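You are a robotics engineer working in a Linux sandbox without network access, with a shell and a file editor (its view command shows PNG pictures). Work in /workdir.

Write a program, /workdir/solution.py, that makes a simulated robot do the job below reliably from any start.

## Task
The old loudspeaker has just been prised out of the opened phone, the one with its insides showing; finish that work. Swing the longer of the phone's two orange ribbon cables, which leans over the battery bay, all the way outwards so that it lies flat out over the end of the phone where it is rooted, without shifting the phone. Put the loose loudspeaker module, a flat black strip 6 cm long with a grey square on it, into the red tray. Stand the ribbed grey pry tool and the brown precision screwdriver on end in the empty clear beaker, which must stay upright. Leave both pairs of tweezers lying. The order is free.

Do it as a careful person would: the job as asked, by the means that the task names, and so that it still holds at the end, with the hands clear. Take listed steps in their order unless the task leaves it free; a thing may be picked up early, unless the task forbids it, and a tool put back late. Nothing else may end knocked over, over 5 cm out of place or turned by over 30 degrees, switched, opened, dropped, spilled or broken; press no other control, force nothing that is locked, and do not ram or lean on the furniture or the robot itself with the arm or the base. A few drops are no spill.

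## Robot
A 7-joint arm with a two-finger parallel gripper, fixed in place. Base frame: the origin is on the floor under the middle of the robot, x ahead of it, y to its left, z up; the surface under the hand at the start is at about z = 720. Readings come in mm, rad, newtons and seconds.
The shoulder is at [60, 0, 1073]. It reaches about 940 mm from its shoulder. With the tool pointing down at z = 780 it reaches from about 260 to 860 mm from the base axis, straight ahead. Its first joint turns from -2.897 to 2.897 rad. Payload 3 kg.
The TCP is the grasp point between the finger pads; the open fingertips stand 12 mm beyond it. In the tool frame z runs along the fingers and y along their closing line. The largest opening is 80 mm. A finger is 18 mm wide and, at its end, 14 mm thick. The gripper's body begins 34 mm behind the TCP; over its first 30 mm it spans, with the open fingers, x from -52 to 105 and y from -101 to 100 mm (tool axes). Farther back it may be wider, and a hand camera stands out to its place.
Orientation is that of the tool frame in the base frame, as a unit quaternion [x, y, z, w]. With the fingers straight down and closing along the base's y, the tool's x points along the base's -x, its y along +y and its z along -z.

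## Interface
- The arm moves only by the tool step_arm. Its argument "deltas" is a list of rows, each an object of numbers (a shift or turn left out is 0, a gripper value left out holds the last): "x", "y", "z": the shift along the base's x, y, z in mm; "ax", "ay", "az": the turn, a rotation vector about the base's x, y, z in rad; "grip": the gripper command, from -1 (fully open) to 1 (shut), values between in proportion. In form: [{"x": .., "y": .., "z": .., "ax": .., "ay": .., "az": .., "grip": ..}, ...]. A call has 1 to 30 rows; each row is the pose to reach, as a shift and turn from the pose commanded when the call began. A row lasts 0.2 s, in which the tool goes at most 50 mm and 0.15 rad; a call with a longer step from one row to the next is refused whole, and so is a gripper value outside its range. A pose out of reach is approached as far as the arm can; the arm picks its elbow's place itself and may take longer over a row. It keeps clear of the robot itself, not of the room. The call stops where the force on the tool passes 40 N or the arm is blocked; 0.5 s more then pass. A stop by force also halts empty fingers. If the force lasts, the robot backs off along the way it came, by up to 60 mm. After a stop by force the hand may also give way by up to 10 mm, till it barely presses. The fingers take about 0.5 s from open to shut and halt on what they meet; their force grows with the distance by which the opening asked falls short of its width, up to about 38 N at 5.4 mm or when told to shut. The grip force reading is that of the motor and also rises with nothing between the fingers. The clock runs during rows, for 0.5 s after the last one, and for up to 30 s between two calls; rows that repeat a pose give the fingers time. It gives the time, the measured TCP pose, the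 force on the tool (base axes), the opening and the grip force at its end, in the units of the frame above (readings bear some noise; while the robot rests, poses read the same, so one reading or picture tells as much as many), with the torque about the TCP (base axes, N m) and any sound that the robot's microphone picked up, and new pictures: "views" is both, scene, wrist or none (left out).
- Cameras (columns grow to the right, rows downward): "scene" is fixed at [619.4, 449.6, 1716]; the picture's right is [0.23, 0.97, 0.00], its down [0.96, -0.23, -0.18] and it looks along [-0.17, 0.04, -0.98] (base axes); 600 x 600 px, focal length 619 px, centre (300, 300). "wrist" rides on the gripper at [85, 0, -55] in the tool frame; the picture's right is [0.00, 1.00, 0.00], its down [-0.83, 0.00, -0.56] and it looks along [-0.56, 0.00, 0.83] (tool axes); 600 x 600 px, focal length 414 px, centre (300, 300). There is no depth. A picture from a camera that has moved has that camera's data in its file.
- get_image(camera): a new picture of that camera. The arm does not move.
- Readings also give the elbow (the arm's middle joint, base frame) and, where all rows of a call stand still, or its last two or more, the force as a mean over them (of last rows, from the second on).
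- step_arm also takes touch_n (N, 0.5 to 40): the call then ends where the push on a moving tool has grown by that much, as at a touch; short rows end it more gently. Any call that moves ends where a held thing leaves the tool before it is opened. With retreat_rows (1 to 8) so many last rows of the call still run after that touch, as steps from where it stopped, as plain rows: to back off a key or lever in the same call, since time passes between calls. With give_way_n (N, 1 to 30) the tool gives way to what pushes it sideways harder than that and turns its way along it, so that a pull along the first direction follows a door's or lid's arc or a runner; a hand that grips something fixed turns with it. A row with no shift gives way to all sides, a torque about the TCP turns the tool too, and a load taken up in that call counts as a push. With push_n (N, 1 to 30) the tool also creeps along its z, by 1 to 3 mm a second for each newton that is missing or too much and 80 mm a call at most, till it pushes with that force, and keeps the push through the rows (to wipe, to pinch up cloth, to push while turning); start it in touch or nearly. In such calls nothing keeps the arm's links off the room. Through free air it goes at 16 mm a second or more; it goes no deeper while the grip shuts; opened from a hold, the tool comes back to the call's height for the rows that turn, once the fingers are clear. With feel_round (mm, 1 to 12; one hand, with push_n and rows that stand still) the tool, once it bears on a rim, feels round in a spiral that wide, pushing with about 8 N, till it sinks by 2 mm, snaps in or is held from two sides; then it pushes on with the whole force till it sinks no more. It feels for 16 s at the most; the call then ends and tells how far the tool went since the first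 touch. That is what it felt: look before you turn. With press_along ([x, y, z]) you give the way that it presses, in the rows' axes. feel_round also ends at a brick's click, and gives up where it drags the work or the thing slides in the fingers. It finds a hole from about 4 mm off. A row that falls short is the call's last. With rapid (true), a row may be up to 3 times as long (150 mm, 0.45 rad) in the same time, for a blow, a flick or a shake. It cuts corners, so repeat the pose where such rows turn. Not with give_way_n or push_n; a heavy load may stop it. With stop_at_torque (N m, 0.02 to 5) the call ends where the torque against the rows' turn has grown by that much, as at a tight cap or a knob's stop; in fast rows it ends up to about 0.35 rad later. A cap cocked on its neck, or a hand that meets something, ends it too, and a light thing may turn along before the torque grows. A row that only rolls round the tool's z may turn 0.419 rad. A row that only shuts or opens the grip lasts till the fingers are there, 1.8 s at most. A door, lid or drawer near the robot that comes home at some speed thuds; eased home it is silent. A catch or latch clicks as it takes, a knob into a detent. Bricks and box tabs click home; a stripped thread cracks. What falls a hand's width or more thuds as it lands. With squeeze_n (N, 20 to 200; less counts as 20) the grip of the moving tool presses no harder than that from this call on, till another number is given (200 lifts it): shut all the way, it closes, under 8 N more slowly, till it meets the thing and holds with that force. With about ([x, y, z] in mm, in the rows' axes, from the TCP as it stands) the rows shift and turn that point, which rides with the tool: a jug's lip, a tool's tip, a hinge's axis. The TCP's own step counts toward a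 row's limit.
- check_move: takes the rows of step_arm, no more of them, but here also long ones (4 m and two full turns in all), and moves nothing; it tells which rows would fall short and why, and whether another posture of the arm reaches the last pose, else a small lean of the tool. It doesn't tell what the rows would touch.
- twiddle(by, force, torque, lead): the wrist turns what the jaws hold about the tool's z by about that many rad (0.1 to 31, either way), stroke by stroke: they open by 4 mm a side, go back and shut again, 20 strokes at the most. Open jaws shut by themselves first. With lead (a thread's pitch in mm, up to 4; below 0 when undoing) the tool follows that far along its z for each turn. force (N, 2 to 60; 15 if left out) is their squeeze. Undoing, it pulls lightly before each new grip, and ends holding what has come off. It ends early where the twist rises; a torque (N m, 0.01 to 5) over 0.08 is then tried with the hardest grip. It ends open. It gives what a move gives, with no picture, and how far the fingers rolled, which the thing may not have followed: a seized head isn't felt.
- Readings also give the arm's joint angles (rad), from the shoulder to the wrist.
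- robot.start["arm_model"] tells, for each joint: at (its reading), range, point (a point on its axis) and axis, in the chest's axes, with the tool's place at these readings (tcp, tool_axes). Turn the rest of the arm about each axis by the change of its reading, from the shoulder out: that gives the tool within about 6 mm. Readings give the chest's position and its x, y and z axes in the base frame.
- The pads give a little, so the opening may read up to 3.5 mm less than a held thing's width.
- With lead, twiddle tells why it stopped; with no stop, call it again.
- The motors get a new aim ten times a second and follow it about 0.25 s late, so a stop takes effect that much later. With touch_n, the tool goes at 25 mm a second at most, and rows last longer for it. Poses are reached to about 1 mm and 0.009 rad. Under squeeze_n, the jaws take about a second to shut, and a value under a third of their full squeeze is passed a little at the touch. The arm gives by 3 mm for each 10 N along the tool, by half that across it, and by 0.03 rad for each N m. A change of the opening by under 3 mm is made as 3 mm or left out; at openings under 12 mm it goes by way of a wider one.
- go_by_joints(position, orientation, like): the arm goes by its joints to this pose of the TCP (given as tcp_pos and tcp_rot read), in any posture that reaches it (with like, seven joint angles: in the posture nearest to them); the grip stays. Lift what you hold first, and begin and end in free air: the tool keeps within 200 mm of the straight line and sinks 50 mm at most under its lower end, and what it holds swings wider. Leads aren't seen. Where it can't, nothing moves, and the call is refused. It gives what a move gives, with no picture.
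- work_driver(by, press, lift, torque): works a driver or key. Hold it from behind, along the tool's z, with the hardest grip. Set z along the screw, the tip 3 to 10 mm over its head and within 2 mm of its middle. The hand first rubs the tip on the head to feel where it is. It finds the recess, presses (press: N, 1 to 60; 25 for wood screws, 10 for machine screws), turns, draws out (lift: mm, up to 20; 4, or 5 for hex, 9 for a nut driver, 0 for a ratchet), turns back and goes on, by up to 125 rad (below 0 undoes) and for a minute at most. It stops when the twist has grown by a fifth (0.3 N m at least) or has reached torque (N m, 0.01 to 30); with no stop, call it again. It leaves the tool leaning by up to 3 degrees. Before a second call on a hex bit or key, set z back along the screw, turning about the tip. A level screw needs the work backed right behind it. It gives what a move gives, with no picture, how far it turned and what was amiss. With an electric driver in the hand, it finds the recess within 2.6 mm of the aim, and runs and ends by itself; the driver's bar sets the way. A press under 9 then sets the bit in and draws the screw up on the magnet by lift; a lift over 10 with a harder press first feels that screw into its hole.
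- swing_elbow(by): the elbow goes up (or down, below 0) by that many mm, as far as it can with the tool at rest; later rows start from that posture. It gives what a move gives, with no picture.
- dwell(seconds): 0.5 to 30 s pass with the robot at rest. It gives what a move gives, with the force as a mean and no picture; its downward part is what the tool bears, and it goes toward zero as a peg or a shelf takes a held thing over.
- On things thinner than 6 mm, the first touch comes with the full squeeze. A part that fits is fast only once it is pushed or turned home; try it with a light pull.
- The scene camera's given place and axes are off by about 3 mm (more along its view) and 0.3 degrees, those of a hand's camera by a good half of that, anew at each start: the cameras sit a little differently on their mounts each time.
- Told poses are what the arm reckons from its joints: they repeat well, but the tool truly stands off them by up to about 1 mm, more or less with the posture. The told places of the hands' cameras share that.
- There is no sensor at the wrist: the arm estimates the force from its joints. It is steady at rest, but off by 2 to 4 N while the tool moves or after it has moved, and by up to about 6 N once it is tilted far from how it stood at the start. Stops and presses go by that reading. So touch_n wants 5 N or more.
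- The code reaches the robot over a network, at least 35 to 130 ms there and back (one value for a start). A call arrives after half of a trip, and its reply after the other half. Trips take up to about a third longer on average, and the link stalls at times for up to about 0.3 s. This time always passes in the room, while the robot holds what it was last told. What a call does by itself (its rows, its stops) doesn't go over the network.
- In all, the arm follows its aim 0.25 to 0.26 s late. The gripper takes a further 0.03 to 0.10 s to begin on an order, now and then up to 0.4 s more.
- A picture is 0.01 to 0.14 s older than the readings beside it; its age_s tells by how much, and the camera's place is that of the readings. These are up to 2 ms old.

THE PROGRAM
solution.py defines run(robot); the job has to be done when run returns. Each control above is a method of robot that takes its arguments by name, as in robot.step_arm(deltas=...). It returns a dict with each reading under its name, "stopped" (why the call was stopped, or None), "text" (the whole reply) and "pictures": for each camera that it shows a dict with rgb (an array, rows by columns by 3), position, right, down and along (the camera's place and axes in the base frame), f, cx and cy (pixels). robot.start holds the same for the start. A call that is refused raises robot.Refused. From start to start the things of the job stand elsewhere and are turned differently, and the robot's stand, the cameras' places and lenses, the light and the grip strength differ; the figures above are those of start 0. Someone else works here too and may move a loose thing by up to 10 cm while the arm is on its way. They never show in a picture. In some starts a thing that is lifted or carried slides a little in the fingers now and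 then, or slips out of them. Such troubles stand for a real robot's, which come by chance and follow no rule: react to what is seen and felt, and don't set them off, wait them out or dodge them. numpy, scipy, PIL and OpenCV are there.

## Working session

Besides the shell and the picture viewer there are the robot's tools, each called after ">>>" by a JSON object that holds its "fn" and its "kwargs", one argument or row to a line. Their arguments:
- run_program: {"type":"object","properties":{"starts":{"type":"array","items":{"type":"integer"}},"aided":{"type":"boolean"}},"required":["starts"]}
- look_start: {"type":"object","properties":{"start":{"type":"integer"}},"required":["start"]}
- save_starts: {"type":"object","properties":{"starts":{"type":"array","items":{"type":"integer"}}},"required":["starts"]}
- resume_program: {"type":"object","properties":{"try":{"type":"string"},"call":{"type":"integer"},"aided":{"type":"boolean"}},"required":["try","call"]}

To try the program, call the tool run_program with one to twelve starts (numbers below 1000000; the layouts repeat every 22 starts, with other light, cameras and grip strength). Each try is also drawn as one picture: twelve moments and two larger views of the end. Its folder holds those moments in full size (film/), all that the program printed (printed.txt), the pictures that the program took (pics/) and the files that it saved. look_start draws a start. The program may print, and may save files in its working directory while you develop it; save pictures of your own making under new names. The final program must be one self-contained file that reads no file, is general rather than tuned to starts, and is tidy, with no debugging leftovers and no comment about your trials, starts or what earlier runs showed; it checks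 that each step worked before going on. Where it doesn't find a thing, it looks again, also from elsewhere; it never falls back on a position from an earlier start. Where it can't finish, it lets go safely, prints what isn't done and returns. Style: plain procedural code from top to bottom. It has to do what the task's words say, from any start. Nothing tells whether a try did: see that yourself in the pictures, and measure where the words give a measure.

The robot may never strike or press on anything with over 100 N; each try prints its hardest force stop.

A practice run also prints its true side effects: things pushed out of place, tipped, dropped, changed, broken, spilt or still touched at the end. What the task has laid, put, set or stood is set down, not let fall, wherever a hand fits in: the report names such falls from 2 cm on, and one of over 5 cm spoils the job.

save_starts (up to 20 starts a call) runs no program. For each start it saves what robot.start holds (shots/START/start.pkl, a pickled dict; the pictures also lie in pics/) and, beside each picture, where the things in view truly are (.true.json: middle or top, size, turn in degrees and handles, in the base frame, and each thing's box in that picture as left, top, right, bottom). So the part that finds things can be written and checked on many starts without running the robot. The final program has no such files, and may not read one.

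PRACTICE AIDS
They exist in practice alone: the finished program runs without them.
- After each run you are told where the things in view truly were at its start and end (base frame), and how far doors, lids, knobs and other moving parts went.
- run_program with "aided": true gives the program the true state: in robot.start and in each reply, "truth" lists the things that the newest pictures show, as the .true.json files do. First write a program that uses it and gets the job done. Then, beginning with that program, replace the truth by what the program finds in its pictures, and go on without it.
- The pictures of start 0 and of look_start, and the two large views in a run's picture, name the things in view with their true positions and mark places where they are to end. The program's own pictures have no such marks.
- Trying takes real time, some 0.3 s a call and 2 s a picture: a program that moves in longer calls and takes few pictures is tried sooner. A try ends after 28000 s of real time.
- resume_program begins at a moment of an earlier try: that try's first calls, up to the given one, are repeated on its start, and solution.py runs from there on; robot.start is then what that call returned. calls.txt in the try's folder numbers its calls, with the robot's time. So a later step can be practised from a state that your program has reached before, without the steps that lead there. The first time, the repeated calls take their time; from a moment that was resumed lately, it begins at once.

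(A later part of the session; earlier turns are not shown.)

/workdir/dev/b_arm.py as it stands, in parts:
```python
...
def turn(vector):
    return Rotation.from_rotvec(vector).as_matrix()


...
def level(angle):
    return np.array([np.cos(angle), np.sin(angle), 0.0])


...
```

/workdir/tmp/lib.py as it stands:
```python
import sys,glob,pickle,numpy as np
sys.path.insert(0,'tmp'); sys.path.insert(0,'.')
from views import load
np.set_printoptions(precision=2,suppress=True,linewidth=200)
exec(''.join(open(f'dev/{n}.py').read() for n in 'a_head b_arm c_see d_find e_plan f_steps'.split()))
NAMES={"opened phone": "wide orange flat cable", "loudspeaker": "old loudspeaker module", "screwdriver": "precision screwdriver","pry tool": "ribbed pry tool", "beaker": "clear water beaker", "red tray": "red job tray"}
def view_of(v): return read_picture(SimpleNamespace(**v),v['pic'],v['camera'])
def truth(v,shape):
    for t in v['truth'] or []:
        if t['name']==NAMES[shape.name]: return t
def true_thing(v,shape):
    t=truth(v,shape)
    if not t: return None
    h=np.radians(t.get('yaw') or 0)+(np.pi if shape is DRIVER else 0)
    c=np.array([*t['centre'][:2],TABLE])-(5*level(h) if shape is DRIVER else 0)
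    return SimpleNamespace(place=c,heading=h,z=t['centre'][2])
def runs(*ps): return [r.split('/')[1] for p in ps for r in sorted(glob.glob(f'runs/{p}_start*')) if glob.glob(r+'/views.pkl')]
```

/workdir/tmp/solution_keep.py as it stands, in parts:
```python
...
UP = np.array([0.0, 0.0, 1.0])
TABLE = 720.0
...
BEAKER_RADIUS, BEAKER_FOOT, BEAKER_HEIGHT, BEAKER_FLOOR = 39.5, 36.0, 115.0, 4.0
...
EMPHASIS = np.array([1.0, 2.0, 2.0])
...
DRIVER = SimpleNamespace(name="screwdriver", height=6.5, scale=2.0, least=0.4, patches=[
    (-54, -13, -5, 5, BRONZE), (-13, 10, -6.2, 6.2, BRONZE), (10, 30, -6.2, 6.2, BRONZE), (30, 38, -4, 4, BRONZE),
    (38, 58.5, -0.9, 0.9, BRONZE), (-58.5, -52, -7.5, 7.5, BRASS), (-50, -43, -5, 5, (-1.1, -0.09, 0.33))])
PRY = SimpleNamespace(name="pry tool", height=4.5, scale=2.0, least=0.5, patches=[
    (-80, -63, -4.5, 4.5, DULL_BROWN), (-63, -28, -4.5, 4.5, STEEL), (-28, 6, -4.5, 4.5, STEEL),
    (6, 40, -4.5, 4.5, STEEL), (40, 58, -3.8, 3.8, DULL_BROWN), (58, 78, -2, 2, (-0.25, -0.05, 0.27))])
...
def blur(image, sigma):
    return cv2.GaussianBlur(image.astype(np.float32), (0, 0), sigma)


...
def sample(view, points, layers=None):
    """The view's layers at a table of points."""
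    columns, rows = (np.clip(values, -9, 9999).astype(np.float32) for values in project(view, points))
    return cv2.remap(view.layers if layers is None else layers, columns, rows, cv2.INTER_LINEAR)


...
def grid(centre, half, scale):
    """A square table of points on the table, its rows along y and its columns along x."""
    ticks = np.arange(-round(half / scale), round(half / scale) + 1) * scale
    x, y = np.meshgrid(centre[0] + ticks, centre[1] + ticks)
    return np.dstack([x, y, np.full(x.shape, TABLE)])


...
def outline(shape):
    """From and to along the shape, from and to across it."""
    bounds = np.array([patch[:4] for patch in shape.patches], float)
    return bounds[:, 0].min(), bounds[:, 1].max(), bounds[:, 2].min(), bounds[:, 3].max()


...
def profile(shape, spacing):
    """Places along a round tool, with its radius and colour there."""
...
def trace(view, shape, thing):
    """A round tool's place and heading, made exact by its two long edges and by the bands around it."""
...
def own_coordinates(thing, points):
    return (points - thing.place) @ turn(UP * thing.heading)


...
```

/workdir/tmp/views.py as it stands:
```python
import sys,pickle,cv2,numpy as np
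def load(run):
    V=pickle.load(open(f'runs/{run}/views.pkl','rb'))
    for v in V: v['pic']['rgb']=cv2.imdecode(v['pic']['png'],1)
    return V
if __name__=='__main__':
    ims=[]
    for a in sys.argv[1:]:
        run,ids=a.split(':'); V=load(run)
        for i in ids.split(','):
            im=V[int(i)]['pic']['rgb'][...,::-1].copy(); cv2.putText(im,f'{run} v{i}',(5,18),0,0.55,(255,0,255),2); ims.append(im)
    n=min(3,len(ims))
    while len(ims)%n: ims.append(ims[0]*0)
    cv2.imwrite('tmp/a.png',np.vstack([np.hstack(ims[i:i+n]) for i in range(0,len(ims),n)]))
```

View /workdir/tmp/a.png

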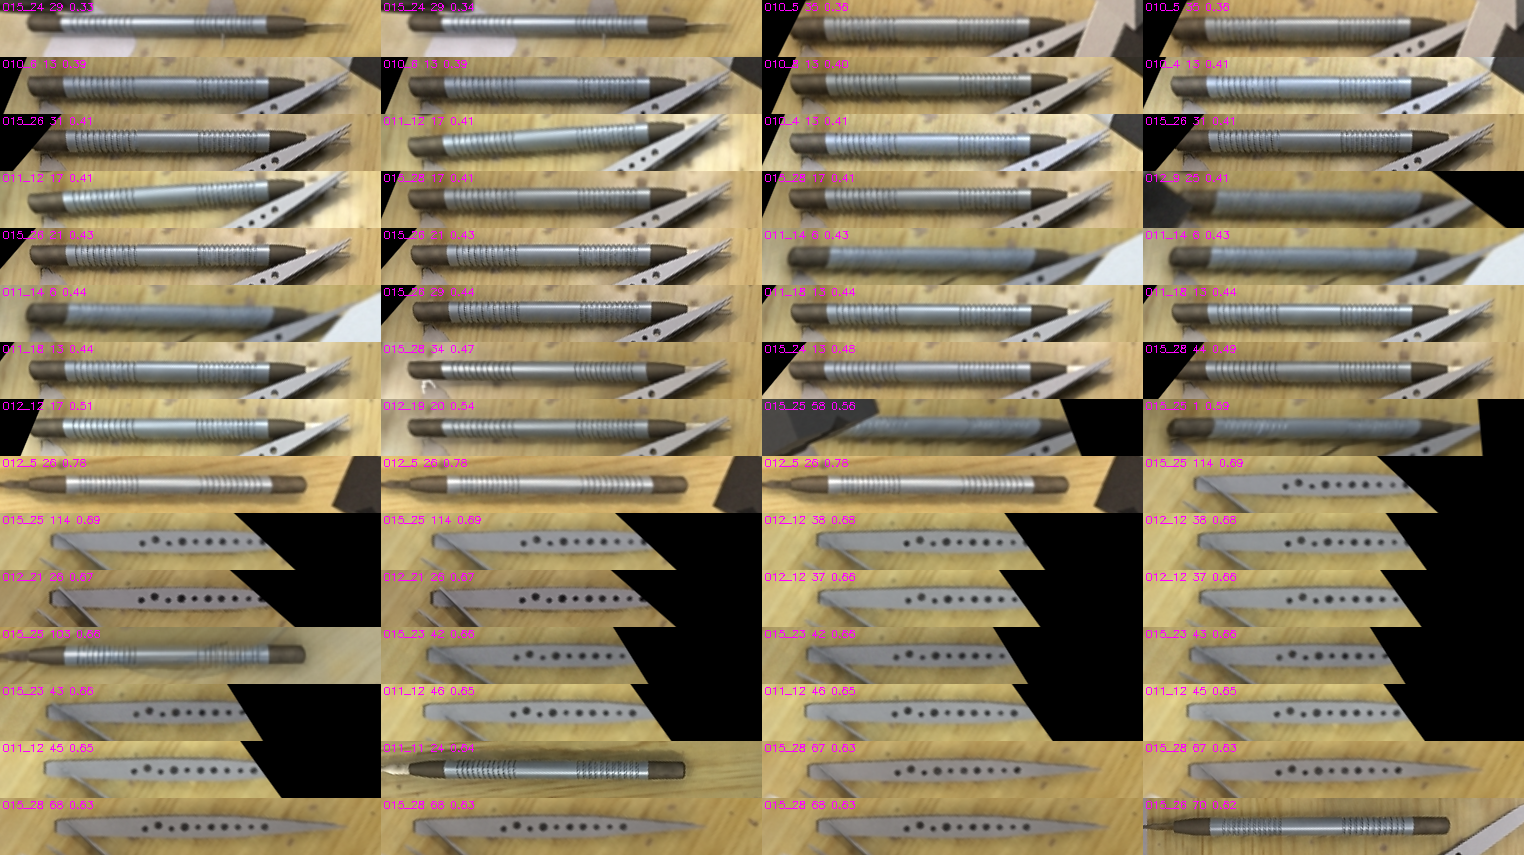

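```bash
cd /workdir && cat > tmp/cand3.py <<'E'
from lib import *
S=pickle.load(open('tmp/strips.pkl','rb'))
U,Vv=np.meshgrid(np.arange(-95,95.1,0.5),np.arange(-14,14.1,0.5))
def part(l,u0,u1,w):
    m=(U>=u0)&(U<=u1)&(abs(Vv)<=w); s=l[m][:,3]>0.99
    return np.median(l[m][s][:,:3],0) if s.mean()>0.4 else np.full(3,np.nan)
P=lambda a:np.nanpercentile(a,[0,2,25,50,75,98,100],axis=0).T
for name,parts in (('pry tool',[(-76,-66,2.5),(-58,35,3),(42,51,2)]),('screwdriver',[(-57,-53,5),(-49,-44,3),(-40,-15,3),(-10,28,4)])):
  for lab,sel in (('pos',lambda c:c[6]),('neg',lambda c:not c[6] and not c[7] and c[5]>(0.4 if name[0]=='p' else 0.33))):
    F=np.array([[part(l,*p) for p in parts] for c,l,_ in S if c[2]==name and sel(c)])
    print(name,lab,len(F),'nan',np.isnan(F[:,:,0]).sum(0))
    for k in range(len(parts)): print(' part',k,*[x for x in P(F[:,k])],sep=' ')
    if name[0]=='p':
        for k in (0,2): print(' diff',k,*P(F[:,k]-F[:,1]))
E
python3 tmp/cand3.py
```

```text
pry tool pos 400 nan [11  0 24]
 part 0 [-0.71 -0.62 -0.53 -0.49 -0.46 -0.41 -0.38] [-0.04 -0.04 -0.03 -0.03 -0.03 -0.02 -0.01] [0.17 0.18 0.2  0.22 0.23 0.25 0.26]
 part 1 [-0.4  -0.3  -0.1  -0.07 -0.05  0.02  0.05] [-0.17 -0.17 -0.17 -0.16 -0.16 -0.15 -0.14] [0.36 0.37 0.4  0.41 0.43 0.44 0.45]
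 part 2 [-1.03 -0.9  -0.61 -0.55 -0.5  -0.34  0.11] [-0.1  -0.05 -0.03 -0.03 -0.02 -0.    0.  ] [0.11 0.16 0.2  0.21 0.22 0.25 0.38]
 diff 0 [-0.64 -0.58 -0.46 -0.41 -0.37 -0.32 -0.03] [0.11 0.11 0.13 0.13 0.14 0.14 0.15] [-0.22 -0.21 -0.2  -0.19 -0.19 -0.17 -0.16]
 diff 2 [-0.74 -0.68 -0.54 -0.48 -0.43 -0.27  0.47] [0.05 0.12 0.13 0.13 0.14 0.15 0.16] [-0.32 -0.22 -0.21 -0.2  -0.19 -0.17  0.02]
pry tool neg 180 nan [19  0 70]
 part 0 [-0.83 -0.32 -0.09 -0.03  0.06  0.1   0.1 ] [-0.11 -0.11 -0.09 -0.02 -0.01  0.    0.05] [-0.04 -0.01  0.01  0.05  0.37  0.41  0.41]
 part 1 [-0.34 -0.13 -0.07 -0.04  0.04  0.13  0.19] [-0.11 -0.11 -0.11 -0.11 -0.1  -0.1  -0.08] [0.28 0.37 0.39 0.4  0.4  0.41 0.42]
 part 2 [-0.17 -0.16 -0.11 -0.    0.03  0.1   0.16] [-0.11 -0.11 -0.11 -0.11 -0.1   0.02  0.02] [-0.06 -0.04  0.37  0.39  0.4   0.42  0.42]
 diff 0 [-0.49 -0.21 -0.08 -0.02  0.05  0.14  0.15] [-0.01 -0.01  0.01  0.09  0.1   0.11  0.15] [-0.43 -0.4  -0.38 -0.36 -0.02  0.    0.01]
 diff 2 [-0.15 -0.08 -0.05 -0.03 -0.01  0.11  0.12] [-0.   -0.    0.    0.    0.01  0.12  0.13] [-0.45 -0.43 -0.02 -0.   -0.    0.    0.  ]
screwdriver pos 143 nan [0 0 0 7]
 part 0 [-0.95 -0.91 -0.7  -0.61 -0.54 -0.39 -0.37] [0.02 0.03 0.05 0.06 0.08 0.1  0.12] [-0.14 -0.13 -0.07 -0.02  0.01  0.04  0.07]
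 part 1 [-1.55 -1.48 -1.03 -0.93 -0.86 -0.74 -0.61] [-0.11 -0.1  -0.09 -0.08 -0.04  0.01  0.02] [0.06 0.08 0.26 0.33 0.35 0.37 0.37]
 part 2 [-1.13 -1.02 -0.32 -0.23 -0.2  -0.13 -0.12] [0.   0.01 0.01 0.02 0.02 0.05 0.06] [-0.08 -0.07  0.05  0.07  0.08  0.1   0.11]
 part 3 [-1.03 -1.   -0.29 -0.24 -0.17 -0.14 -0.12] [-0.01 -0.01  0.    0.    0.01  0.03  0.03] [-0.04  0.05  0.09  0.1   0.11  0.13  0.14]
screwdriver neg 148 nan [ 9  0  7 37]
 part 0 [-1.71 -1.32 -0.62 -0.45 -0.12  0.11  0.2 ] [-0.51 -0.41 -0.03 -0.    0.02  0.12  0.14] [-0.18 -0.14  0.02  0.1   0.21  0.61  0.65]
 part 1 [-1.35 -1.27 -0.98 -0.71 -0.47  0.11  0.14] [-0.75 -0.64 -0.13 -0.07 -0.01  0.03  0.08] [-0.01  0.01  0.16  0.29  0.39  0.67  0.69]
 part 2 [-1.12 -1.01 -0.5  -0.16 -0.04  0.15  0.24] [-0.83 -0.72 -0.12 -0.07 -0.01  0.07  0.09] [-0.08 -0.02  0.09  0.27  0.39  0.69  0.71]
 part 3 [-0.8  -0.62 -0.35 -0.21 -0.07  0.23  0.37] [-0.75 -0.38 -0.1  -0.05 -0.02  0.05  0.07] [-0.03 -0.02  0.13  0.26  0.37  0.58  0.69]
```

```bash
cd /workdir && grep -A1 "grip 0.0" runs/015_start2*/log.txt | grep confirm | cut -c1-120 | head -40; python3 tmp/views.py 015_start24:15,52 015_start25:19,45 015_start26:72 015_start25:64; python3 -c "
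import cv2; a=cv2.imread('tmp/a.png'); cv2.imwrite('tmp/a.png',cv2.resize(a,None,fx=0.7,fy=0.7,interpolation=cv2.INTER_AREA))"
```

```text
runs/015_start22/log.txt-  221   confirm screwdriver v15 0.30 [-3.6 -0.8] 0.011 err [2.2 0.8]
runs/015_start22/log.txt-  488   confirm pry tool v37 0.74 [-0.3 -1.2] 0.006 err [0.4 1.7]
runs/015_start22/log.txt-  563   confirm pry tool v45 0.67 [-0.2 -0.1] 0.014 err [-0.2  1.9]
runs/015_start23/log.txt-  214   confirm screwdriver v15 0.38 [-2.6 -1. ] 0.008 err [0.4 1.6]
runs/015_start23/log.txt-  359   confirm pry tool v28 0.70 [ 0.2 -1.2] 0.018 err [-1.8  1.7]
runs/015_start23/log.txt-  439   confirm pry tool v37 0.55 [-0.3 -1.1] 0.021 err [-0.8  1.3]
runs/015_start24/log.txt-  217   confirm screwdriver v15 0.38 [-5.9 -1.2] 0.001 err [4.6 1.3]
runs/015_start24/log.txt-  577   confirm pry tool v52 0.50 [ 0.1 -0.3] 0.010 err [-1.3  1.1]
runs/015_start25/log.txt-  259   confirm screwdriver v19 0.44 [0.1 0.5] -0.003 err [-0.3 -0.6]
runs/015_start25/log.txt-  462   confirm screwdriver v36 0.49 [-3.2 -1.8] 0.004 err [1.7 0.7]
runs/015_start25/log.txt-  571   confirm screwdriver v45 0.49 [-5.8 -0.8] 0.016 err [4.6 0.9]
runs/015_start25/log.txt-  729   confirm screwdriver v56 0.37 [-3.  -0.7] 0.013 err [2.6 1.8]
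runs/015_start25/log.txt-  866   confirm pry tool v64 0.73 [-0.1  0.4] -0.011 err [ 1.3 -0.3]
runs/015_start25/log.txt- 1314   confirm pry tool v112 0.67 [-0.4 -0.7] 0.014 err [0.9 1.6]
runs/015_start26/log.txt-  204   ! confirm the screwdriver is not where it was
runs/015_start26/log.txt-  266   ! confirm the screwdriver is not where it was
runs/015_start26/log.txt-  366   ! confirm the screwdriver is not where it was
runs/015_start26/log.txt-  431   confirm screwdriver v41 0.48 [-0.6 -1.1] 0.001 err [1.5 1.7]
runs/015_start26/log.txt-  576   confirm screwdriver v52 0.34 [-4.8 -0.4] 0.015 err [5.4 1.4]
runs/015_start26/log.txt-  792   confirm pry tool v72 0.76 [ 0.2 -1.4] 0.016 err [-21.3   3.1]
runs/015_start28/log.txt-  250   confirm screwdriver v19 0.45 [0.5 0.6] -0.008 err [ 0.  -1.6]
runs/015_start28/log.txt-  318   confirm screwdriver v27 0.35 [-4.7  1.9] -0.004 err [ 4.8 -1.3]
runs/015_start28/log.txt-  437   ! confirm the screwdriver is not where it was
runs/015_start28/log.txt-  535   ! confirm the screwdriver is not where it was
runs/015_start28/log.txt-  603   confirm screwdriver v54 0.40 [-0.3  1.3] -0.013 err [ 0.6 -0.7]
runs/015_start28/log.txt-  730   confirm pry tool v62 0.73 [-0.6  0.9] -0.005 err [ 1.5 -1.1]
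```

View /workdir/tmp/a.png

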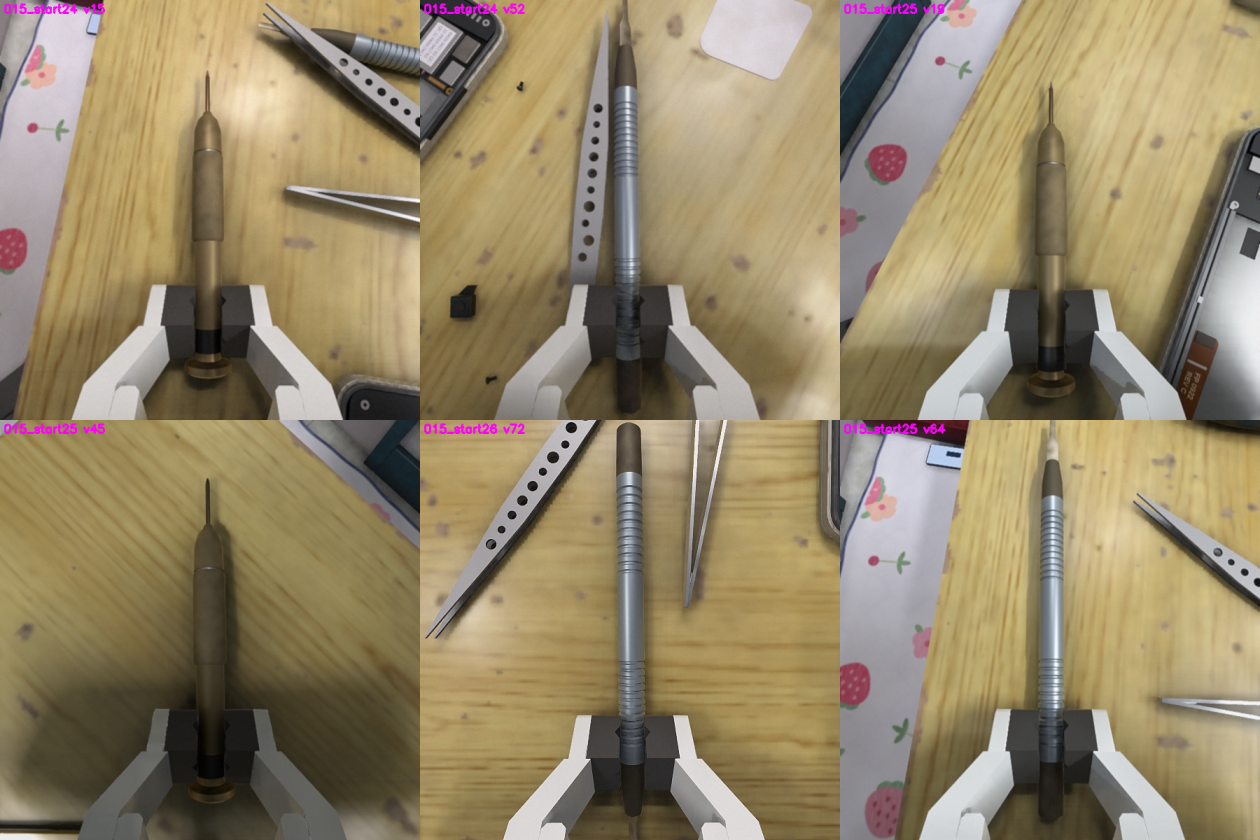

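```bash
cd /workdir && cat > tmp/fit.py <<'E'
from lib import *
import re
def parts(view,shape,thing):
    out=[]
    for u0,u1,_,r,colour in shape.patches:
        own=np.stack(np.broadcast_arrays(np.linspace(u0+2,u1-2,20)[:,None],np.linspace(-0.5,0.5,5)*r,shape.middle+0.8*r),-1)
        l=sample(view,thing.place+own@turn(UP*thing.heading).T); l=l[l[...,3]>0.99]
        out.append(np.median(l[:,:3],0)-colour if len(l)>50 and r>3 else np.full(3,np.nan))
    return np.array(out)
P=lambda a:np.nanpercentile(a,[0,5,50,95,100],axis=0).T
D={}
for r in runs('010','011','012','015'):
    V=load(r); L=open(f'runs/{r}/log.txt').read()
    for i,v in enumerate(V):
        if v['camera']!='wrist' or len(v['load']): continue
        z=v['place'][2]-TABLE
        if z>100: continue
        for shape in (PRY,DRIVER):
            t=true_thing(v,shape)
            if t is None or t.z>735: continue
            o=own_coordinates(t,v['place'])
            if abs(o[1])>6 or abs(o[0])>70 or abs(level(t.heading)@v['frame'][:,1])>0.15: continue
            view=view_of(v); kind='grip' if z<30 else 'hover'
            t2=trace(view,shape,SimpleNamespace(place=t.place,heading=t.heading,score=1)) if kind=='hover' else t
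            D.setdefault((shape.name,kind),[]).append(parts(view,shape,t2))
            if kind=='grip':
                for s in (50,70):
                    D.setdefault((shape.name,'neg'),[]).append(parts(view,shape,SimpleNamespace(place=t.place+s*level(t.heading),heading=t.heading)))
import warnings; warnings.simplefilter('ignore')
for k,F in D.items():
    F=np.array(F); print(k,len(F))
    for j in range(F.shape[1]):
        if not np.isnan(F[:,j,0]).all(): print('  ',j,(~np.isnan(F[:,j,0])).sum(),*P(F[:,j]))
E
python3 tmp/fit.py
```

```text
('screwdriver', 'hover') 81
   0 81 [-0.08  0.05  0.15  0.24  0.33] [-0.01 -0.    0.    0.02  0.03] [-0.1  -0.08 -0.04 -0.01  0.01]
   1 81 [-0.13  0.16  0.28  0.39  0.41] [-0.02 -0.01 -0.01  0.01  0.03] [-0.1  -0.05 -0.02  0.02  0.03]
   2 66 [-0.1   0.1   0.24  0.35  0.39] [-0.01 -0.01 -0.    0.01  0.02] [-0.08 -0.06 -0.02  0.01  0.02]
   3 55 [-0.04  0.03  0.09  0.27  0.37] [-0.02  0.    0.02  0.03  0.04] [-0.11 -0.1  -0.07 -0.03  0.01]
   5 81 [-0.24 -0.    0.32  0.4   0.51] [-0.01 -0.01  0.02  0.06  0.08] [-0.15 -0.06  0.03  0.09  0.09]
   6 81 [0.04 0.07 0.16 0.41 0.47] [-0.02 -0.01  0.    0.02  0.08] [-0.22 -0.04  0.01  0.04  0.08]
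('pry tool', 'hover') 67
   0 62 [0.   0.03 0.16 0.34 0.35] [-0.02 -0.01 -0.    0.01  0.03] [-0.07 -0.05  0.01  0.04  0.05]
   1 65 [-0.1  -0.06  0.06  0.16  0.2 ] [-0.03 -0.02 -0.01  0.01  0.01] [-0.07 -0.05 -0.    0.05  0.06]
   2 67 [-0.03 -0.02  0.16  0.26  0.3 ] [-0.02 -0.02 -0.01  0.01  0.02] [-0.07 -0.06 -0.    0.04  0.07]
   3 67 [-0.07 -0.01  0.08  0.15  0.23] [-0.02 -0.02 -0.01  0.01  0.02] [-0.07 -0.06 -0.    0.05  0.06]
   4 67 [-0.01  0.01  0.08  0.16  0.35] [-0.02 -0.01  0.    0.02  0.03] [-0.08 -0.06 -0.01  0.04  0.05]
('screwdriver', 'grip') 17
   0 3 [0.21 0.21 0.22 0.28 0.28] [-0.01 -0.01 -0.   -0.   -0.  ] [-0.03 -0.03 -0.03 -0.03 -0.03]
   1 17 [0.22 0.22 0.33 0.37 0.39] [-0.01 -0.01 -0.01 -0.01 -0.01] [-0.01 -0.01 -0.01  0.03  0.03]
   2 17 [0.17 0.18 0.25 0.3  0.31] [-0.01 -0.01 -0.    0.    0.  ] [-0.04 -0.04 -0.02  0.01  0.02]
   3 17 [0.02 0.04 0.08 0.16 0.17] [0.01 0.01 0.02 0.02 0.03] [-0.08 -0.08 -0.07 -0.04 -0.03]
   5 2 [0.53 0.53 0.54 0.55 0.55] [-0.02 -0.02 -0.02 -0.01 -0.01] [0.05 0.05 0.06 0.08 0.08]
   6 1 [0.11 0.11 0.11 0.11 0.11] [-0.01 -0.01 -0.01 -0.01 -0.01] [0.02 0.02 0.02 0.02 0.02]
('screwdriver', 'neg') 34
   0 34 [0.19 0.2  0.3  0.39 0.4 ] [-0.01 -0.01 -0.01  0.    0.01] [-0.1  -0.08 -0.02  0.01  0.02]
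   1 34 [0.4  0.41 0.45 0.48 0.5 ] [-0.04 -0.03 -0.02  0.    0.02] [-0.17 -0.13 -0.06 -0.    0.01]
   2 20 [0.41 0.41 0.45 0.47 0.48] [-0.04 -0.03 -0.02 -0.    0.02] [-0.18 -0.14 -0.07 -0.06 -0.05]
   3 12 [0.39 0.4  0.43 0.46 0.46] [-0.03 -0.03 -0.01  0.01  0.03] [-0.19 -0.17 -0.1  -0.09 -0.09]
   5 34 [0.51 0.52 0.59 0.65 0.72] [-0.05 -0.05 -0.04 -0.03 -0.03] [0.12 0.12 0.13 0.17 0.17]
   6 34 [0.84 0.87 0.99 1.1  1.12] [0.08 0.09 0.09 0.11 0.11] [-0.27 -0.27 -0.23 -0.19 -0.18]
('pry tool', 'grip') 9
   0 7 [-0.31 -0.26  0.03  0.2   0.26] [-0.01 -0.01 -0.    0.01  0.01] [-0.06 -0.04  0.02  0.03  0.03]
   1 2 [0.   0.01 0.03 0.05 0.06] [-0.01 -0.01 -0.01  0.    0.  ] [-0.01 -0.01 -0.    0.01  0.01]
   2 9 [-0.04 -0.03  0.24  0.32  0.35] [-0.01 -0.01 -0.    0.01  0.01] [-0.04 -0.03  0.    0.01  0.02]
   3 8 [-0.18 -0.15 -0.    0.12  0.15] [-0.01 -0.01  0.    0.01  0.01] [-0.04 -0.03 -0.    0.02  0.02]
   4 8 [0.01 0.02 0.08 0.16 0.18] [-0.   -0.    0.    0.02  0.02] [-0.06 -0.05 -0.01  0.01  0.02]
('pry tool', 'neg') 18
   0 18 [0.44 0.46 0.71 0.84 0.9 ] [-0.14 -0.14 -0.14 -0.12 -0.12] [0.16 0.16 0.2  0.22 0.22]
   1 17 [-0.16 -0.12  0.02  0.17  0.24] [-0.01 -0.01 -0.    0.01  0.01] [-0.04 -0.04 -0.    0.02  0.02]
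   2 16 [-0.41 -0.35 -0.24  0.06  0.11] [0.03 0.04 0.12 0.14 0.15] [-0.27 -0.26 -0.2  -0.09 -0.06]
   3 6 [-0.13 -0.1   0.08  0.13  0.14] [0.12 0.12 0.14 0.15 0.15] [-0.38 -0.37 -0.32 -0.22 -0.21]
```

```bash
cd /workdir && cat > tmp/fit2.py <<'E'
from lib import *
def misfit(view,shape,thing,layers=None):
    out=[0]
    for u0,u1,_,r,colour in shape.patches:
        own=np.stack(np.broadcast_arrays(np.linspace(u0+2,u1-2,20)[:,None],np.linspace(-0.5,0.5,5)*r,shape.middle+0.8*r),-1)
        l=sample(view,thing.place+own@turn(UP*thing.heading).T); l=l[l[...,3]>0.99]
        if len(l)>40 and r>3: out.append(np.linalg.norm((np.median(l[:,:3],0)-colour-(0.15,0,0))/(1.0,0.09,0.16)))
    return max(out)
if __name__=='__main__':
  R=pickle.load(open('tmp/cands.pkl','rb')); last=None; O=[]
  for c in R:
    r,i,n,place,heading,score,good,near=c
    if last!=r: V=load(r); last=r; cache={}
    if i not in cache: cache={i:view_of(V[i])}
    O.append(misfit(cache[i],PRY if n=='pry tool' else DRIVER,SimpleNamespace(place=place,heading=heading)))
  O=np.array(O)
  for n in ('pry tool','screwdriver'):
    for lab,sel in (('pos',lambda c:c[6]),('neg',lambda c:not c[6] and not c[7])):
        k=[j for j,c in enumerate(R) if c[2]==n and sel(c)]; print(n,lab,len(k),np.percentile(O[k],[0,1,5,25,50,75,95,99,100]))
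        k=sorted(k,key=lambda j:O[j]*(-1 if lab=='pos' else 1)); seen=set()
        for j in k:
            if R[j][:2] in seen: continue
            seen.add(R[j][:2]); print('    ',R[j][:2],'%.2f score %.2f'%(O[j],R[j][5]),end='')
            if len(seen)>7: break
        print()
E
python3 tmp/fit2.py
```

```text
pry tool pos 400 [0.08 0.11 0.13 0.18 0.22 0.28 0.55 0.75 1.35]
     ('011_start12', 17) 1.35 score 0.41     ('012_start9', 25) 0.79 score 0.41     ('015_start25', 65) 0.75 score 0.63     ('015_start25', 104) 0.61 score 0.71     ('015_start25', 79) 0.59 score 0.70     ('015_start25', 73) 0.57 score 0.71     ('015_start25', 85) 0.57 score 0.70     ('015_start25', 108) 0.55 score 0.68
pry tool neg 314 [0.08 0.62 0.86 1.32 1.43 1.53 3.04 7.45 8.03]
     ('010_start3', 23) 0.08 score 0.25     ('015_start24', 57) 0.49 score 0.34     ('011_start10', 36) 0.61 score 0.58     ('011_start18', 35) 0.62 score 0.55     ('015_start25', 114) 0.62 score 0.69     ('011_start15', 20) 0.63 score 0.30     ('015_start24', 34) 0.65 score 0.51     ('015_start24', 32) 0.68 score 0.51
screwdriver pos 143 [0.29 0.3  0.35 0.48 0.55 0.65 1.43 1.71 1.84]
     ('011_start15', 13) 1.84 score 0.57     ('010_start8', 2) 1.74 score 0.32     ('011_start14', 2) 1.68 score 0.31     ('012_start20', 2) 1.65 score 0.26     ('011_start9', 2) 1.58 score 0.34     ('015_start24', 2) 1.53 score 0.32     ('012_start19', 2) 1.43 score 0.33     ('015_start24', 32) 1.43 score 0.54
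screwdriver neg 403 [ 0.53  0.64  0.79  1.87  2.42  3.04  8.9  10.56 11.24]
     ('012_start9', 1) 0.53 score 0.27     ('011_start9', 1) 0.56 score 0.26     ('015_start23', 2) 0.58 score 0.35     ('011_start16', 12) 0.63 score 0.35     ('010_start5', 1) 0.64 score 0.32     ('012_start5', 1) 0.65 score 0.34     ('012_start9', 20) 0.67 score 0.43     ('010_start8', 11) 0.67 score 0.34
```

```bash
cd /workdir && cat > tmp/fit3.py <<'E'
from fit2 import *
S=pickle.load(open('tmp/strips.pkl','rb'))
U,Vv=np.meshgrid(np.arange(-95,95.1,0.5),np.arange(-14,14.1,0.5))
def mis(l,shape):
    out=[0]; unseen=0
    for u0,u1,_,r,colour in shape.patches:
        if r<=3: continue
        m=(U>=u0+2)&(U<=u1-2)&(abs(Vv)<=0.5*r); s=l[m][:,3]>0.99
        if s.mean()>0.4: out.append(np.linalg.norm((np.median(l[m][s][:,:3],0)-colour-(0.15,0,0))/(1.0,0.09,0.16)))
        else: unseen+=1
    return max(out),unseen
def sheet(sel):
    ims=[];seen=set()
    for (c,l,rgb),m in sel:
        if c[:2] in seen or len(ims)>=12: continue
        seen.add(c[:2]); im=rgb[...,::-1].copy(); cv2.putText(im,'%s %d s%.2f m%.2f u%d'%(c[0].replace('start',''),c[1],c[5],*m),(2,10),0,0.38,(255,0,255),1); ims.append(im)
    while len(ims)%4: ims.append(ims[0]*0)
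    return np.vstack([np.hstack(ims[k:k+4]) for k in range(0,len(ims),4)])
D=[(s,mis(s[1],DRIVER)) for s in S if s[0][2]=='screwdriver']; Q=[(s,mis(s[1],PRY)) for s in S if s[0][2]!='screwdriver']
neg=lambda x:not x[0][0][6] and not x[0][0][7] and x[1][1]==0
cv2.imwrite('tmp/a.png',np.vstack([sheet(sorted([x for x in D if x[0][0][6]],key=lambda x:-x[1][0])),sheet(sorted(filter(neg,D),key=lambda x:x[1][0])),sheet(sorted(filter(neg,Q),key=lambda x:x[1][0]))]))
E
python3 tmp/fit3.py
```

```text
(no output)
```

View /workdir/tmp/a.png

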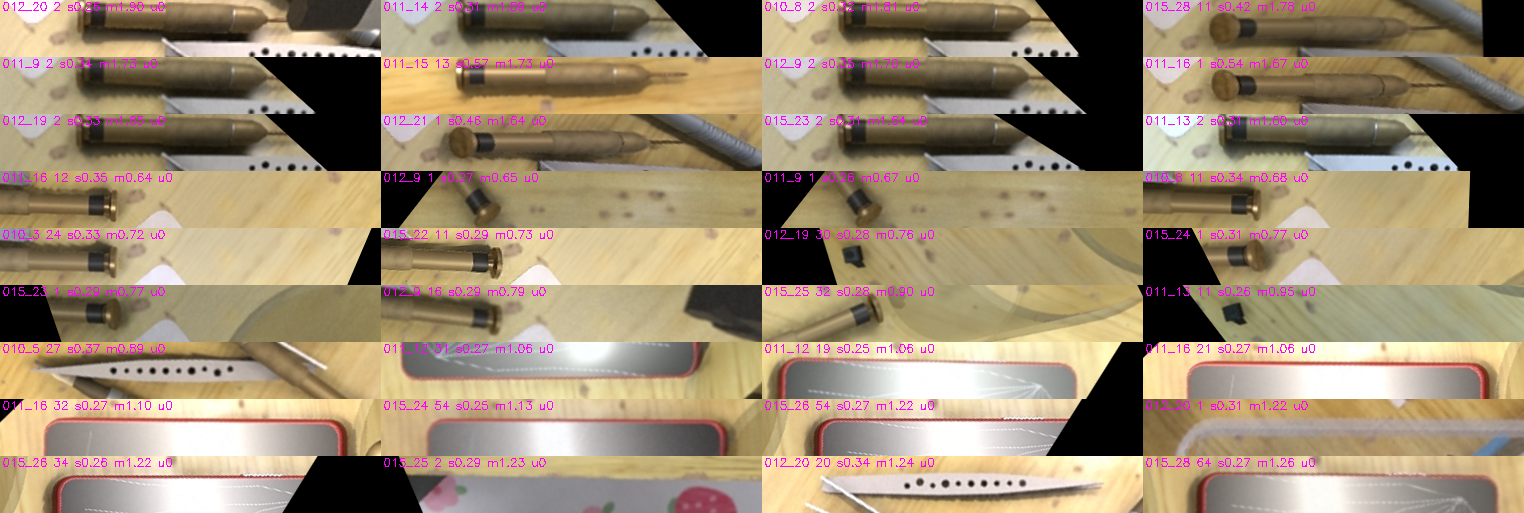

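```bash
cd /workdir && cat > tmp/fit4.py <<'E'
from lib import *
def feats(view,shape,thing):
    """per long patch: misfit, edge step (or nan)"""
    out=[]
    for u0,u1,_,r,colour in shape.patches:
        if u1-u0<10 or r<3: continue
        v=np.arange(-r-4,r+4.1,0.25)
        own=np.stack(np.broadcast_arrays(np.linspace(u0+3,u1-3,24)[:,None],v,shape.middle),-1)
        l=sample(view,thing.place+own@turn(UP*thing.heading).T); l=l[(l[...,3]>0.99).all(1)]
        if len(l)<8: out.append((np.nan,np.nan)); continue
        cut=np.median(l[...,:3],0)
        mis=np.linalg.norm((np.median(cut[abs(v)<0.5*r],0)-colour-(0.15,0,0))/(1.0,0.09,0.16))
        step=np.linalg.norm((cut[6:]-cut[:-6])*EMPHASIS,axis=1)
        out.append((mis,min(step[:24].max(),step[-24:].max())))
    return np.array(out)
import warnings; warnings.simplefilter('ignore')
Q=[0,1,5,25,50,75,95,99,100]
R=pickle.load(open('tmp/cands.pkl','rb')); last=None; O=[]; G={}
for c in R:
    r,i,n,place,heading,score,good,near=c
    if last!=r:
        V=load(r); last=r; cache={}
        for v in V:
            if v['camera']!='wrist' or len(v['load']) or v['place'][2]>TABLE+30: continue
            for shape in (PRY,DRIVER):
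                t=true_thing(v,shape)
                if t is None or np.linalg.norm((t.place-v['place'])[:2])>70 or abs(own_coordinates(t,v['place'])[1])>6: continue
                for s in (0,30,50,70):
                    f=feats(view_of(v),shape,SimpleNamespace(place=t.place+s*level(t.heading),heading=t.heading))
                    G.setdefault((shape.name,s),[]).append((np.nanmax(f[:,0]),np.nanmin(f[:,1])))
    if i not in cache: cache={i:view_of(V[i])}
    f=feats(cache[i],PRY if n=='pry tool' else DRIVER,SimpleNamespace(place=place,heading=heading))
    O.append((np.nanmax(f[:,0]),np.nanmin(f[:,1]),np.isnan(f[:,0]).sum()))
O=np.array(O)
for n in ('pry tool','screwdriver'):
    for lab,sel in (('pos',lambda c:c[6]),('neg',lambda c:not c[6] and not c[7])):
        k=[j for j,c in enumerate(R) if c[2]==n and sel(c) and O[j,2]==0]; print(n,lab,len(k),'mis',np.percentile(O[k,0],Q),'edge',np.percentile(O[k,1],Q))
        fit=np.clip((1.2-O[k,0])/0.6,0,1)*np.clip((O[k,1]-0.05)/0.1,0,1); print('     fit',np.percentile(fit,Q),'total',np.percentile(fit*[R[j][5] for j in k],Q))
for k,g in G.items(): g=np.array(g); print(k,len(g),np.nanpercentile(g[:,0],[0,50,100]),np.nanpercentile(g[:,1],[0,10,50,90,100]))
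E
python3 tmp/fit4.py
```

```text
pry tool pos 352 mis [0.1  0.11 0.13 0.2  0.24 0.32 0.5  0.57 1.42] edge [0.25 0.26 0.27 0.34 0.38 0.42 0.48 0.51 0.52]
     fit [0. 1. 1. 1. 1. 1. 1. 1. 1.] total [0.   0.39 0.45 0.68 0.74 0.78 0.82 0.85 0.87]
pry tool neg 160 mis [0.88 1.06 1.22 1.4  1.47 1.54 3.05 5.53 7.27] edge [0.   0.01 0.01 0.02 0.07 0.4  0.53 0.6  0.61]
     fit [0.   0.   0.   0.   0.   0.   0.   0.   0.38] total [0.   0.   0.   0.   0.   0.   0.   0.   0.14]
screwdriver pos 131 mis [0.14 0.15 0.16 0.21 0.26 0.38 1.32 1.36 1.48] edge [0.1  0.11 0.16 0.18 0.21 0.26 0.32 0.37 0.43]
     fit [0. 0. 0. 1. 1. 1. 1. 1. 1.] total [0.   0.   0.   0.48 0.56 0.59 0.66 0.7  0.72]
screwdriver neg 280 mis [0.44 0.46 0.58 1.45 2.14 2.67 8.9  9.4  9.91] edge [0.   0.01 0.01 0.03 0.06 0.28 0.5  0.59 0.61]
     fit [0.   0.   0.   0.   0.   0.   0.   0.34 0.55] total [0.   0.   0.   0.   0.   0.   0.   0.13 0.17]
('screwdriver', 0) 17 [0.14 0.25 0.38] [0.18 0.2  0.24 0.27 0.28]
('screwdriver', 30) 17 [0.31 0.46 0.91] [0.03 0.04 0.06 0.08 0.09]
('screwdriver', 50) 17 [0.44 0.57 1.08] [0.01 0.02 0.05 0.06 0.07]
('screwdriver', 70) 17 [0.54 0.69 1.28] [0.02 0.02 0.05 0.06 0.07]
('pry tool', 0) 9 [0.19 0.24 0.4 ] [0.34 0.38 0.46 0.49 0.5 ]
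('pry tool', 30) 9 [1.82 1.95 2.35] [0.05 0.07 0.15 0.44 0.45]
('pry tool', 50) 9 [1.93 2.37 3.05] [0.05 0.07 0.23 0.55 0.63]
('pry tool', 70) 9 [1.9  2.12 3.15] [0.09 0.12 0.38 0.53 0.61]
```

```bash
cd /workdir && cat > tmp/stdata.py <<'E'
from lib import *
import re
D=[]
for r in runs('010','011','012','013','014','015'):
    try: V=load(r); L=open(f'runs/{r}/log.txt').read()
    except Exception as e: continue
    ids=sorted({int(i) for i in re.findall(r'standing .* v(\d+) ',L)}|{int(i) for i in re.findall(r'search beaker v(\d+) wrist',L)})
    tops={int(i):(float(x),float(y)) for i,x,y in re.findall(r'search beaker v(\d+) wrist [\d.]+ \[ *([-\d.]+) +([-\d.]+) *\]',L)}
    state={}; b=None
    for i,v in enumerate(V):
        for t in v['truth'] or []: state[t['name']]=t
        if i in tops: b=tops[i]
        if i in ids and b:
            tb=state.get('clear water beaker')
            if not tb or np.hypot(*np.subtract(tb['centre'][:2],b))>8: continue
            inside={n:(n in state and np.hypot(*np.subtract(state[n]['centre'][:2],b))<40 and 760<state[n]['centre'][2]<812) for n in ('precision screwdriver','ribbed pry tool')}
            view=view_of(v); view.layers=view.layers.astype(np.float16)
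            D.append(dict(run=r,i=i,view=view,beaker=np.array([*b,TABLE]),top=i in tops,driver=inside['precision screwdriver'],pry=inside['ribbed pry tool']))
pickle.dump(D,open('tmp/stdata.pkl','wb'))
import collections; print(collections.Counter((d['top'],d['driver'],d['pry']) for d in D))
E
python3 tmp/stdata.py; ls -la tmp/stdata.pkl; free -g | head -2
```

```text
Counter({(True, True, True): 79, (True, np.False_, np.False_): 73, (False, np.False_, np.False_): 70, (True, True, np.False_): 61, (False, True, np.False_): 49, (False, True, True): 4, (True, np.False_, True): 3, (False, np.False_, True): 2})
-rw-r--r-- 1 agent agent 982243570 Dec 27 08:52 tmp/stdata.pkl
               total        used        free      shared  buff/cache   available
Mem:               3           0           2           0           1           3
```

```bash
cd /workdir && cat > tmp/st2.py <<'E'
from lib import *
D=pickle.load(open('tmp/stdata.pkl','rb'))
def parts(view, shape, beaker):
    u, radius, paint = profile(shape, 4.0)
    feet = grid(beaker, 35, 5.0).reshape(-1, 3)
    feet = feet[np.linalg.norm(feet - beaker, axis=1) < 34] + BEAKER_FLOOR * UP
    rests = np.array([beaker + reach * level(angle) + 108 * UP for reach, angle in product((26, 33), np.arange(0, 2 * np.pi, 0.07))])
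    ways = (rests[:, None] - feet).reshape(-1, 1, 3)
    ways /= np.linalg.norm(ways, axis=2, keepdims=True)
    axes = np.tile(feet, (len(rests), 1))[:, None] + ways * (outline(shape)[1] - u[:, None])
    sights = (axes - view.position) / np.linalg.norm(axes - view.position, axis=2, keepdims=True)
    sides = np.cross(ways, sights)
    sideways = np.linalg.norm(sides, axis=2, keepdims=True) + 1e-6
    smooth = blur(view.layers[..., :3] * EMPHASIS, 1.5)
    middle = sample(view, axes, smooth)
    left, right = (np.linalg.norm(sample(view, axes + sides / sideways * way * 0.6 * radius[:, None], smooth)
                                  - sample(view, axes + sides / sideways * way * (radius[:, None] + 2), smooth), axis=2) for way in (1, -1))
    k=radius>3
    ev=np.exp(-((middle - paint) ** 2 * [0.7, 3, 5]).sum(2))*np.minimum(np.minimum(left, right) / 0.4, 1) * np.minimum(sideways[..., 0] / 0.3, 1)
    top=np.argsort(-ev[:,k].mean(1))[:400]
    return dict(diff=((middle-paint)/EMPHASIS)[top][:,k].astype(np.float16),edge=np.minimum(left,right)[top][:,k].astype(np.float16),side=sideways[top][:,k,0].astype(np.float16),ends=axes[top][:,[0,-1]]-beaker,u=u[k])
O=[]
for d in D:
    view=d.pop('view'); view.layers=view.layers.astype(np.float32)
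    for shape,key in ((DRIVER,'driver'),(PRY,'pry')):
        O.append(dict(d,shape=key,pos=bool(d[key]),**parts(view,shape,d['beaker'])))
pickle.dump(O,open('tmp/stparts.pkl','wb'))
E
time python3 tmp/st2.py; cat > tmp/st3.py <<'E'
import pickle,numpy as np
np.set_printoptions(precision=2,suppress=True,linewidth=200)
O=pickle.load(open('tmp/stparts.pkl','rb'))
for s in ('driver','pry'):
    P=[o for o in O if o['shape']==s and o['pos'] and o['top']]; F=np.array([o['diff'][0] for o in P],float); E=np.array([o['edge'][0] for o in P],float)
    for j in range(0,F.shape[1],3): print(s,P[0]['u'][j],*np.percentile(F[:,j],[10,50,90],axis=0).T,np.percentile(E[:,j],[10,50,90]))
E
python3 tmp/st3.py
```

```text
driver -58.5 [0.21 0.44 0.84] [-0.05 -0.    0.02] [0.02 0.08 0.16] [0.06 0.3  0.48]
driver -46.5 [0.61 0.89 1.38] [0.05 0.13 0.16] [-0.35 -0.27 -0.18] [0.12 0.29 0.68]
driver -34.5 [-0.41 -0.07  0.56] [-0.01  0.03  0.06] [-0.15 -0.07 -0.  ] [0.21 0.42 0.63]
driver -22.5 [-0.18 -0.01  0.2 ] [0.01 0.05 0.07] [-0.19 -0.14 -0.04] [0.27 0.44 0.64]
driver -10.5 [-0.22 -0.04  0.14] [0.01 0.05 0.07] [-0.19 -0.15 -0.04] [0.29 0.46 0.63]
driver 1.5 [-0.22 -0.06  0.14] [-0.    0.02  0.05] [-0.16 -0.07 -0.02] [0.33 0.47 0.62]
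driver 13.5 [-0.28 -0.09  0.15] [-0.02  0.02  0.04] [-0.11 -0.08 -0.03] [0.32 0.46 0.61]
driver 25.5 [-0.28 -0.05  0.13] [-0.01  0.03  0.05] [-0.14 -0.1  -0.  ] [0.31 0.41 0.58]
driver 37.5 [-0.31  0.01  0.16] [-0.02  0.03  0.05] [-0.18 -0.12 -0.01] [0.12 0.3  0.46]
pry -80.0 [-0.17  0.09  0.46] [-0.    0.03  0.06] [-0.13 -0.07  0.02] [0.08 0.61 0.82]
pry -68.0 [-0.29 -0.08  0.25] [0.01 0.04 0.06] [-0.13 -0.08 -0.03] [0.37 0.72 0.97]
pry -56.0 [-0.5  -0.11  0.29] [0.02 0.04 0.16] [-0.29 -0.09 -0.02] [0.41 0.7  0.81]
pry -44.0 [-0.33  0.03  0.37] [0.01 0.02 0.16] [-0.27 -0.05 -0.01] [0.4  0.71 0.85]
pry -32.0 [-0.24  0.05  0.37] [0.01 0.03 0.07] [-0.11 -0.04 -0.01] [0.44 0.69 0.85]
pry -20.0 [-0.22 -0.05  0.14] [0.02 0.07 0.09] [-0.21 -0.11 -0.04] [0.34 0.54 0.71]
pry -8.0 [-0.18 -0.1   0.11] [0.04 0.07 0.1 ] [-0.23 -0.18 -0.08] [0.34 0.47 0.7 ]
pry 4.0 [-0.16 -0.06  0.16] [0.03 0.07 0.1 ] [-0.24 -0.16 -0.07] [0.37 0.48 0.67]
pry 16.0 [-0.18  0.04  0.37] [0.01 0.03 0.07] [-0.17 -0.06 -0.01] [0.41 0.6  0.74]
pry 28.0 [-0.19  0.06  0.3 ] [0.01 0.03 0.06] [-0.15 -0.06 -0.02] [0.41 0.57 0.72]
pry 40.0 [0.3  0.48 0.69] [-0.11 -0.08 -0.03] [-0.02  0.09  0.16] [0.31 0.45 0.59]
pry 52.0 [0.02 0.26 0.51] [-0.07 -0.    0.05] [-0.19 -0.09  0.05] [0.19 0.35 0.46]
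real	8m2.037s
user	7m28.246s
sys	0m53.208s
```

```bash
cd /workdir && cat > tmp/st3.py <<'E'
import pickle,numpy as np,itertools
np.set_printoptions(precision=2,suppress=True,linewidth=200)
O=pickle.load(open('tmp/stparts.pkl','rb'))
def score(o,tint,tol,e0,mode):
    d=(o['diff'].astype(np.float32)-np.float32(tint))/np.float32(tol)
    ev=np.exp(-(d**2).sum(2))*np.minimum(o['edge'].astype(np.float32)/e0,1)*np.minimum(o['side'].astype(np.float32)/0.3,1)
    if mode=='mean': return ev.mean(1).max()
    p=np.array([x.mean(1) for x in np.array_split(ev,3,axis=1)])
    return (p.prod(0)**(1/3)).max()
for tint,tol,e0,mode in [((0,0,0),(1.2,.29,.22),.4,'mean'),((0,.03,-.09),(1.2,.29,.22),.4,'mean'),((0,.03,-.09),(.7,.1,.15),.4,'mean'),((0,.03,-.09),(.7,.1,.15),.4,'geo'),((0,.03,-.09),(.6,.07,.13),.4,'mean'),((0,.03,-.09),(.7,.1,.15),.3,'mean'),((0,.03,-.09),(.7,.1,.15),.5,'mean'),((0,.03,-.09),(.45,.1,.15),.4,'mean')]:
    print(tint,tol,e0,mode)
    for s,other in (('driver','pry'),('pry','driver')):
        A=[o for o in O if o['shape']==s]; S=np.array([score(o,tint,tol,e0,mode) for o in A])
        pos=np.array([o['pos'] for o in A]); top=np.array([o['top'] for o in A]); oth=np.array([bool(o[other]) for o in A])
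        print('  ',s,'pos top',np.percentile(S[pos&top],[0,3,10,50]),'slant',np.percentile(S[pos&~top],[0,10,50]),'| empty top',np.percentile(S[~pos&top&~oth],[90,100]),'slant',np.percentile(S[~pos&~top&~oth],[90,100]),'| other',np.percentile(S[~pos&oth],[50,90,100]))
E
python3 tmp/st3.py
```

```text
(0, 0, 0) (1.2, 0.29, 0.22) 0.4 mean
   driver pos top [0.41 0.47 0.51 0.6 ] slant [0.38 0.55 0.75] | empty top [0.19 0.22] slant [0.32 0.48] | other [0.43 0.48 0.49]
   pry pos top [0.22 0.4  0.49 0.7 ] slant [0.31 0.38 0.54] | empty top [0.13 0.19] slant [0.19 0.34] | other [0.1  0.21 0.35]
(0, 0.03, -0.09) (1.2, 0.29, 0.22) 0.4 mean
   driver pos top [0.43 0.52 0.61 0.73] slant [0.34 0.67 0.81] | empty top [0.25 0.3 ] slant [0.34 0.5 ] | other [0.29 0.37 0.38]
   pry pos top [0.34 0.48 0.59 0.8 ] slant [0.43 0.49 0.6 ] | empty top [0.14 0.16] slant [0.22 0.41] | other [0.14 0.29 0.41]
(0, 0.03, -0.09) (0.7, 0.1, 0.15) 0.4 mean
   driver pos top [0.35 0.43 0.47 0.61] slant [0.18 0.47 0.67] | empty top [0.16 0.22] slant [0.26 0.38] | other [0.22 0.25 0.27]
   pry pos top [0.15 0.35 0.46 0.63] slant [0.32 0.37 0.47] | empty top [0.08 0.1 ] slant [0.11 0.3 ] | other [0.08 0.17 0.31]
(0, 0.03, -0.09) (0.7, 0.1, 0.15) 0.4 geo
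   driver pos top [0.34 0.42 0.46 0.6 ] slant [0.12 0.46 0.65] | empty top [0.16 0.21] slant [0.24 0.37] | other [0.19 0.21 0.22]
   pry pos top [0.1  0.22 0.38 0.62] slant [0.3  0.34 0.41] | empty top [0.02 0.06] slant [0.09 0.25] | other [0.05 0.13 0.24]
(0, 0.03, -0.09) (0.6, 0.07, 0.13) 0.4 mean
   driver pos top [0.31 0.37 0.41 0.55] slant [0.14 0.4  0.59] | empty top [0.13 0.18] slant [0.22 0.31] | other [0.19 0.22 0.23]
   pry pos top [0.09 0.3  0.39 0.55] slant [0.27 0.31 0.41] | empty top [0.06 0.09] slant [0.09 0.25] | other [0.06 0.15 0.27]
(0, 0.03, -0.09) (0.7, 0.1, 0.15) 0.3 mean
   driver pos top [0.41 0.48 0.52 0.66] slant [0.21 0.54 0.68] | empty top [0.21 0.29] slant [0.34 0.47] | other [0.28 0.3  0.32]
   pry pos top [0.17 0.37 0.47 0.64] slant [0.38 0.42 0.51] | empty top [0.09 0.11] slant [0.14 0.37] | other [0.1  0.19 0.37]
(0, 0.03, -0.09) (0.7, 0.1, 0.15) 0.5 mean
   driver pos top [0.31 0.37 0.41 0.54] slant [0.16 0.45 0.62] | empty top [0.13 0.18] slant [0.21 0.31] | other [0.18 0.25 0.26]
   pry pos top [0.13 0.32 0.44 0.61] slant [0.27 0.34 0.43] | empty top [0.06 0.09] slant [0.09 0.24] | other [0.07 0.16 0.27]
(0, 0.03, -0.09) (0.45, 0.1, 0.15) 0.4 mean
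   driver pos top [0.29 0.34 0.4  0.57] slant [0.16 0.41 0.59] | empty top [0.13 0.16] slant [0.25 0.36] | other [0.18 0.21 0.22]
   pry pos top [0.12 0.33 0.41 0.58] slant [0.3  0.34 0.42] | empty top [0.06 0.09] slant [0.1  0.23] | other [0.07 0.15 0.3 ]
```

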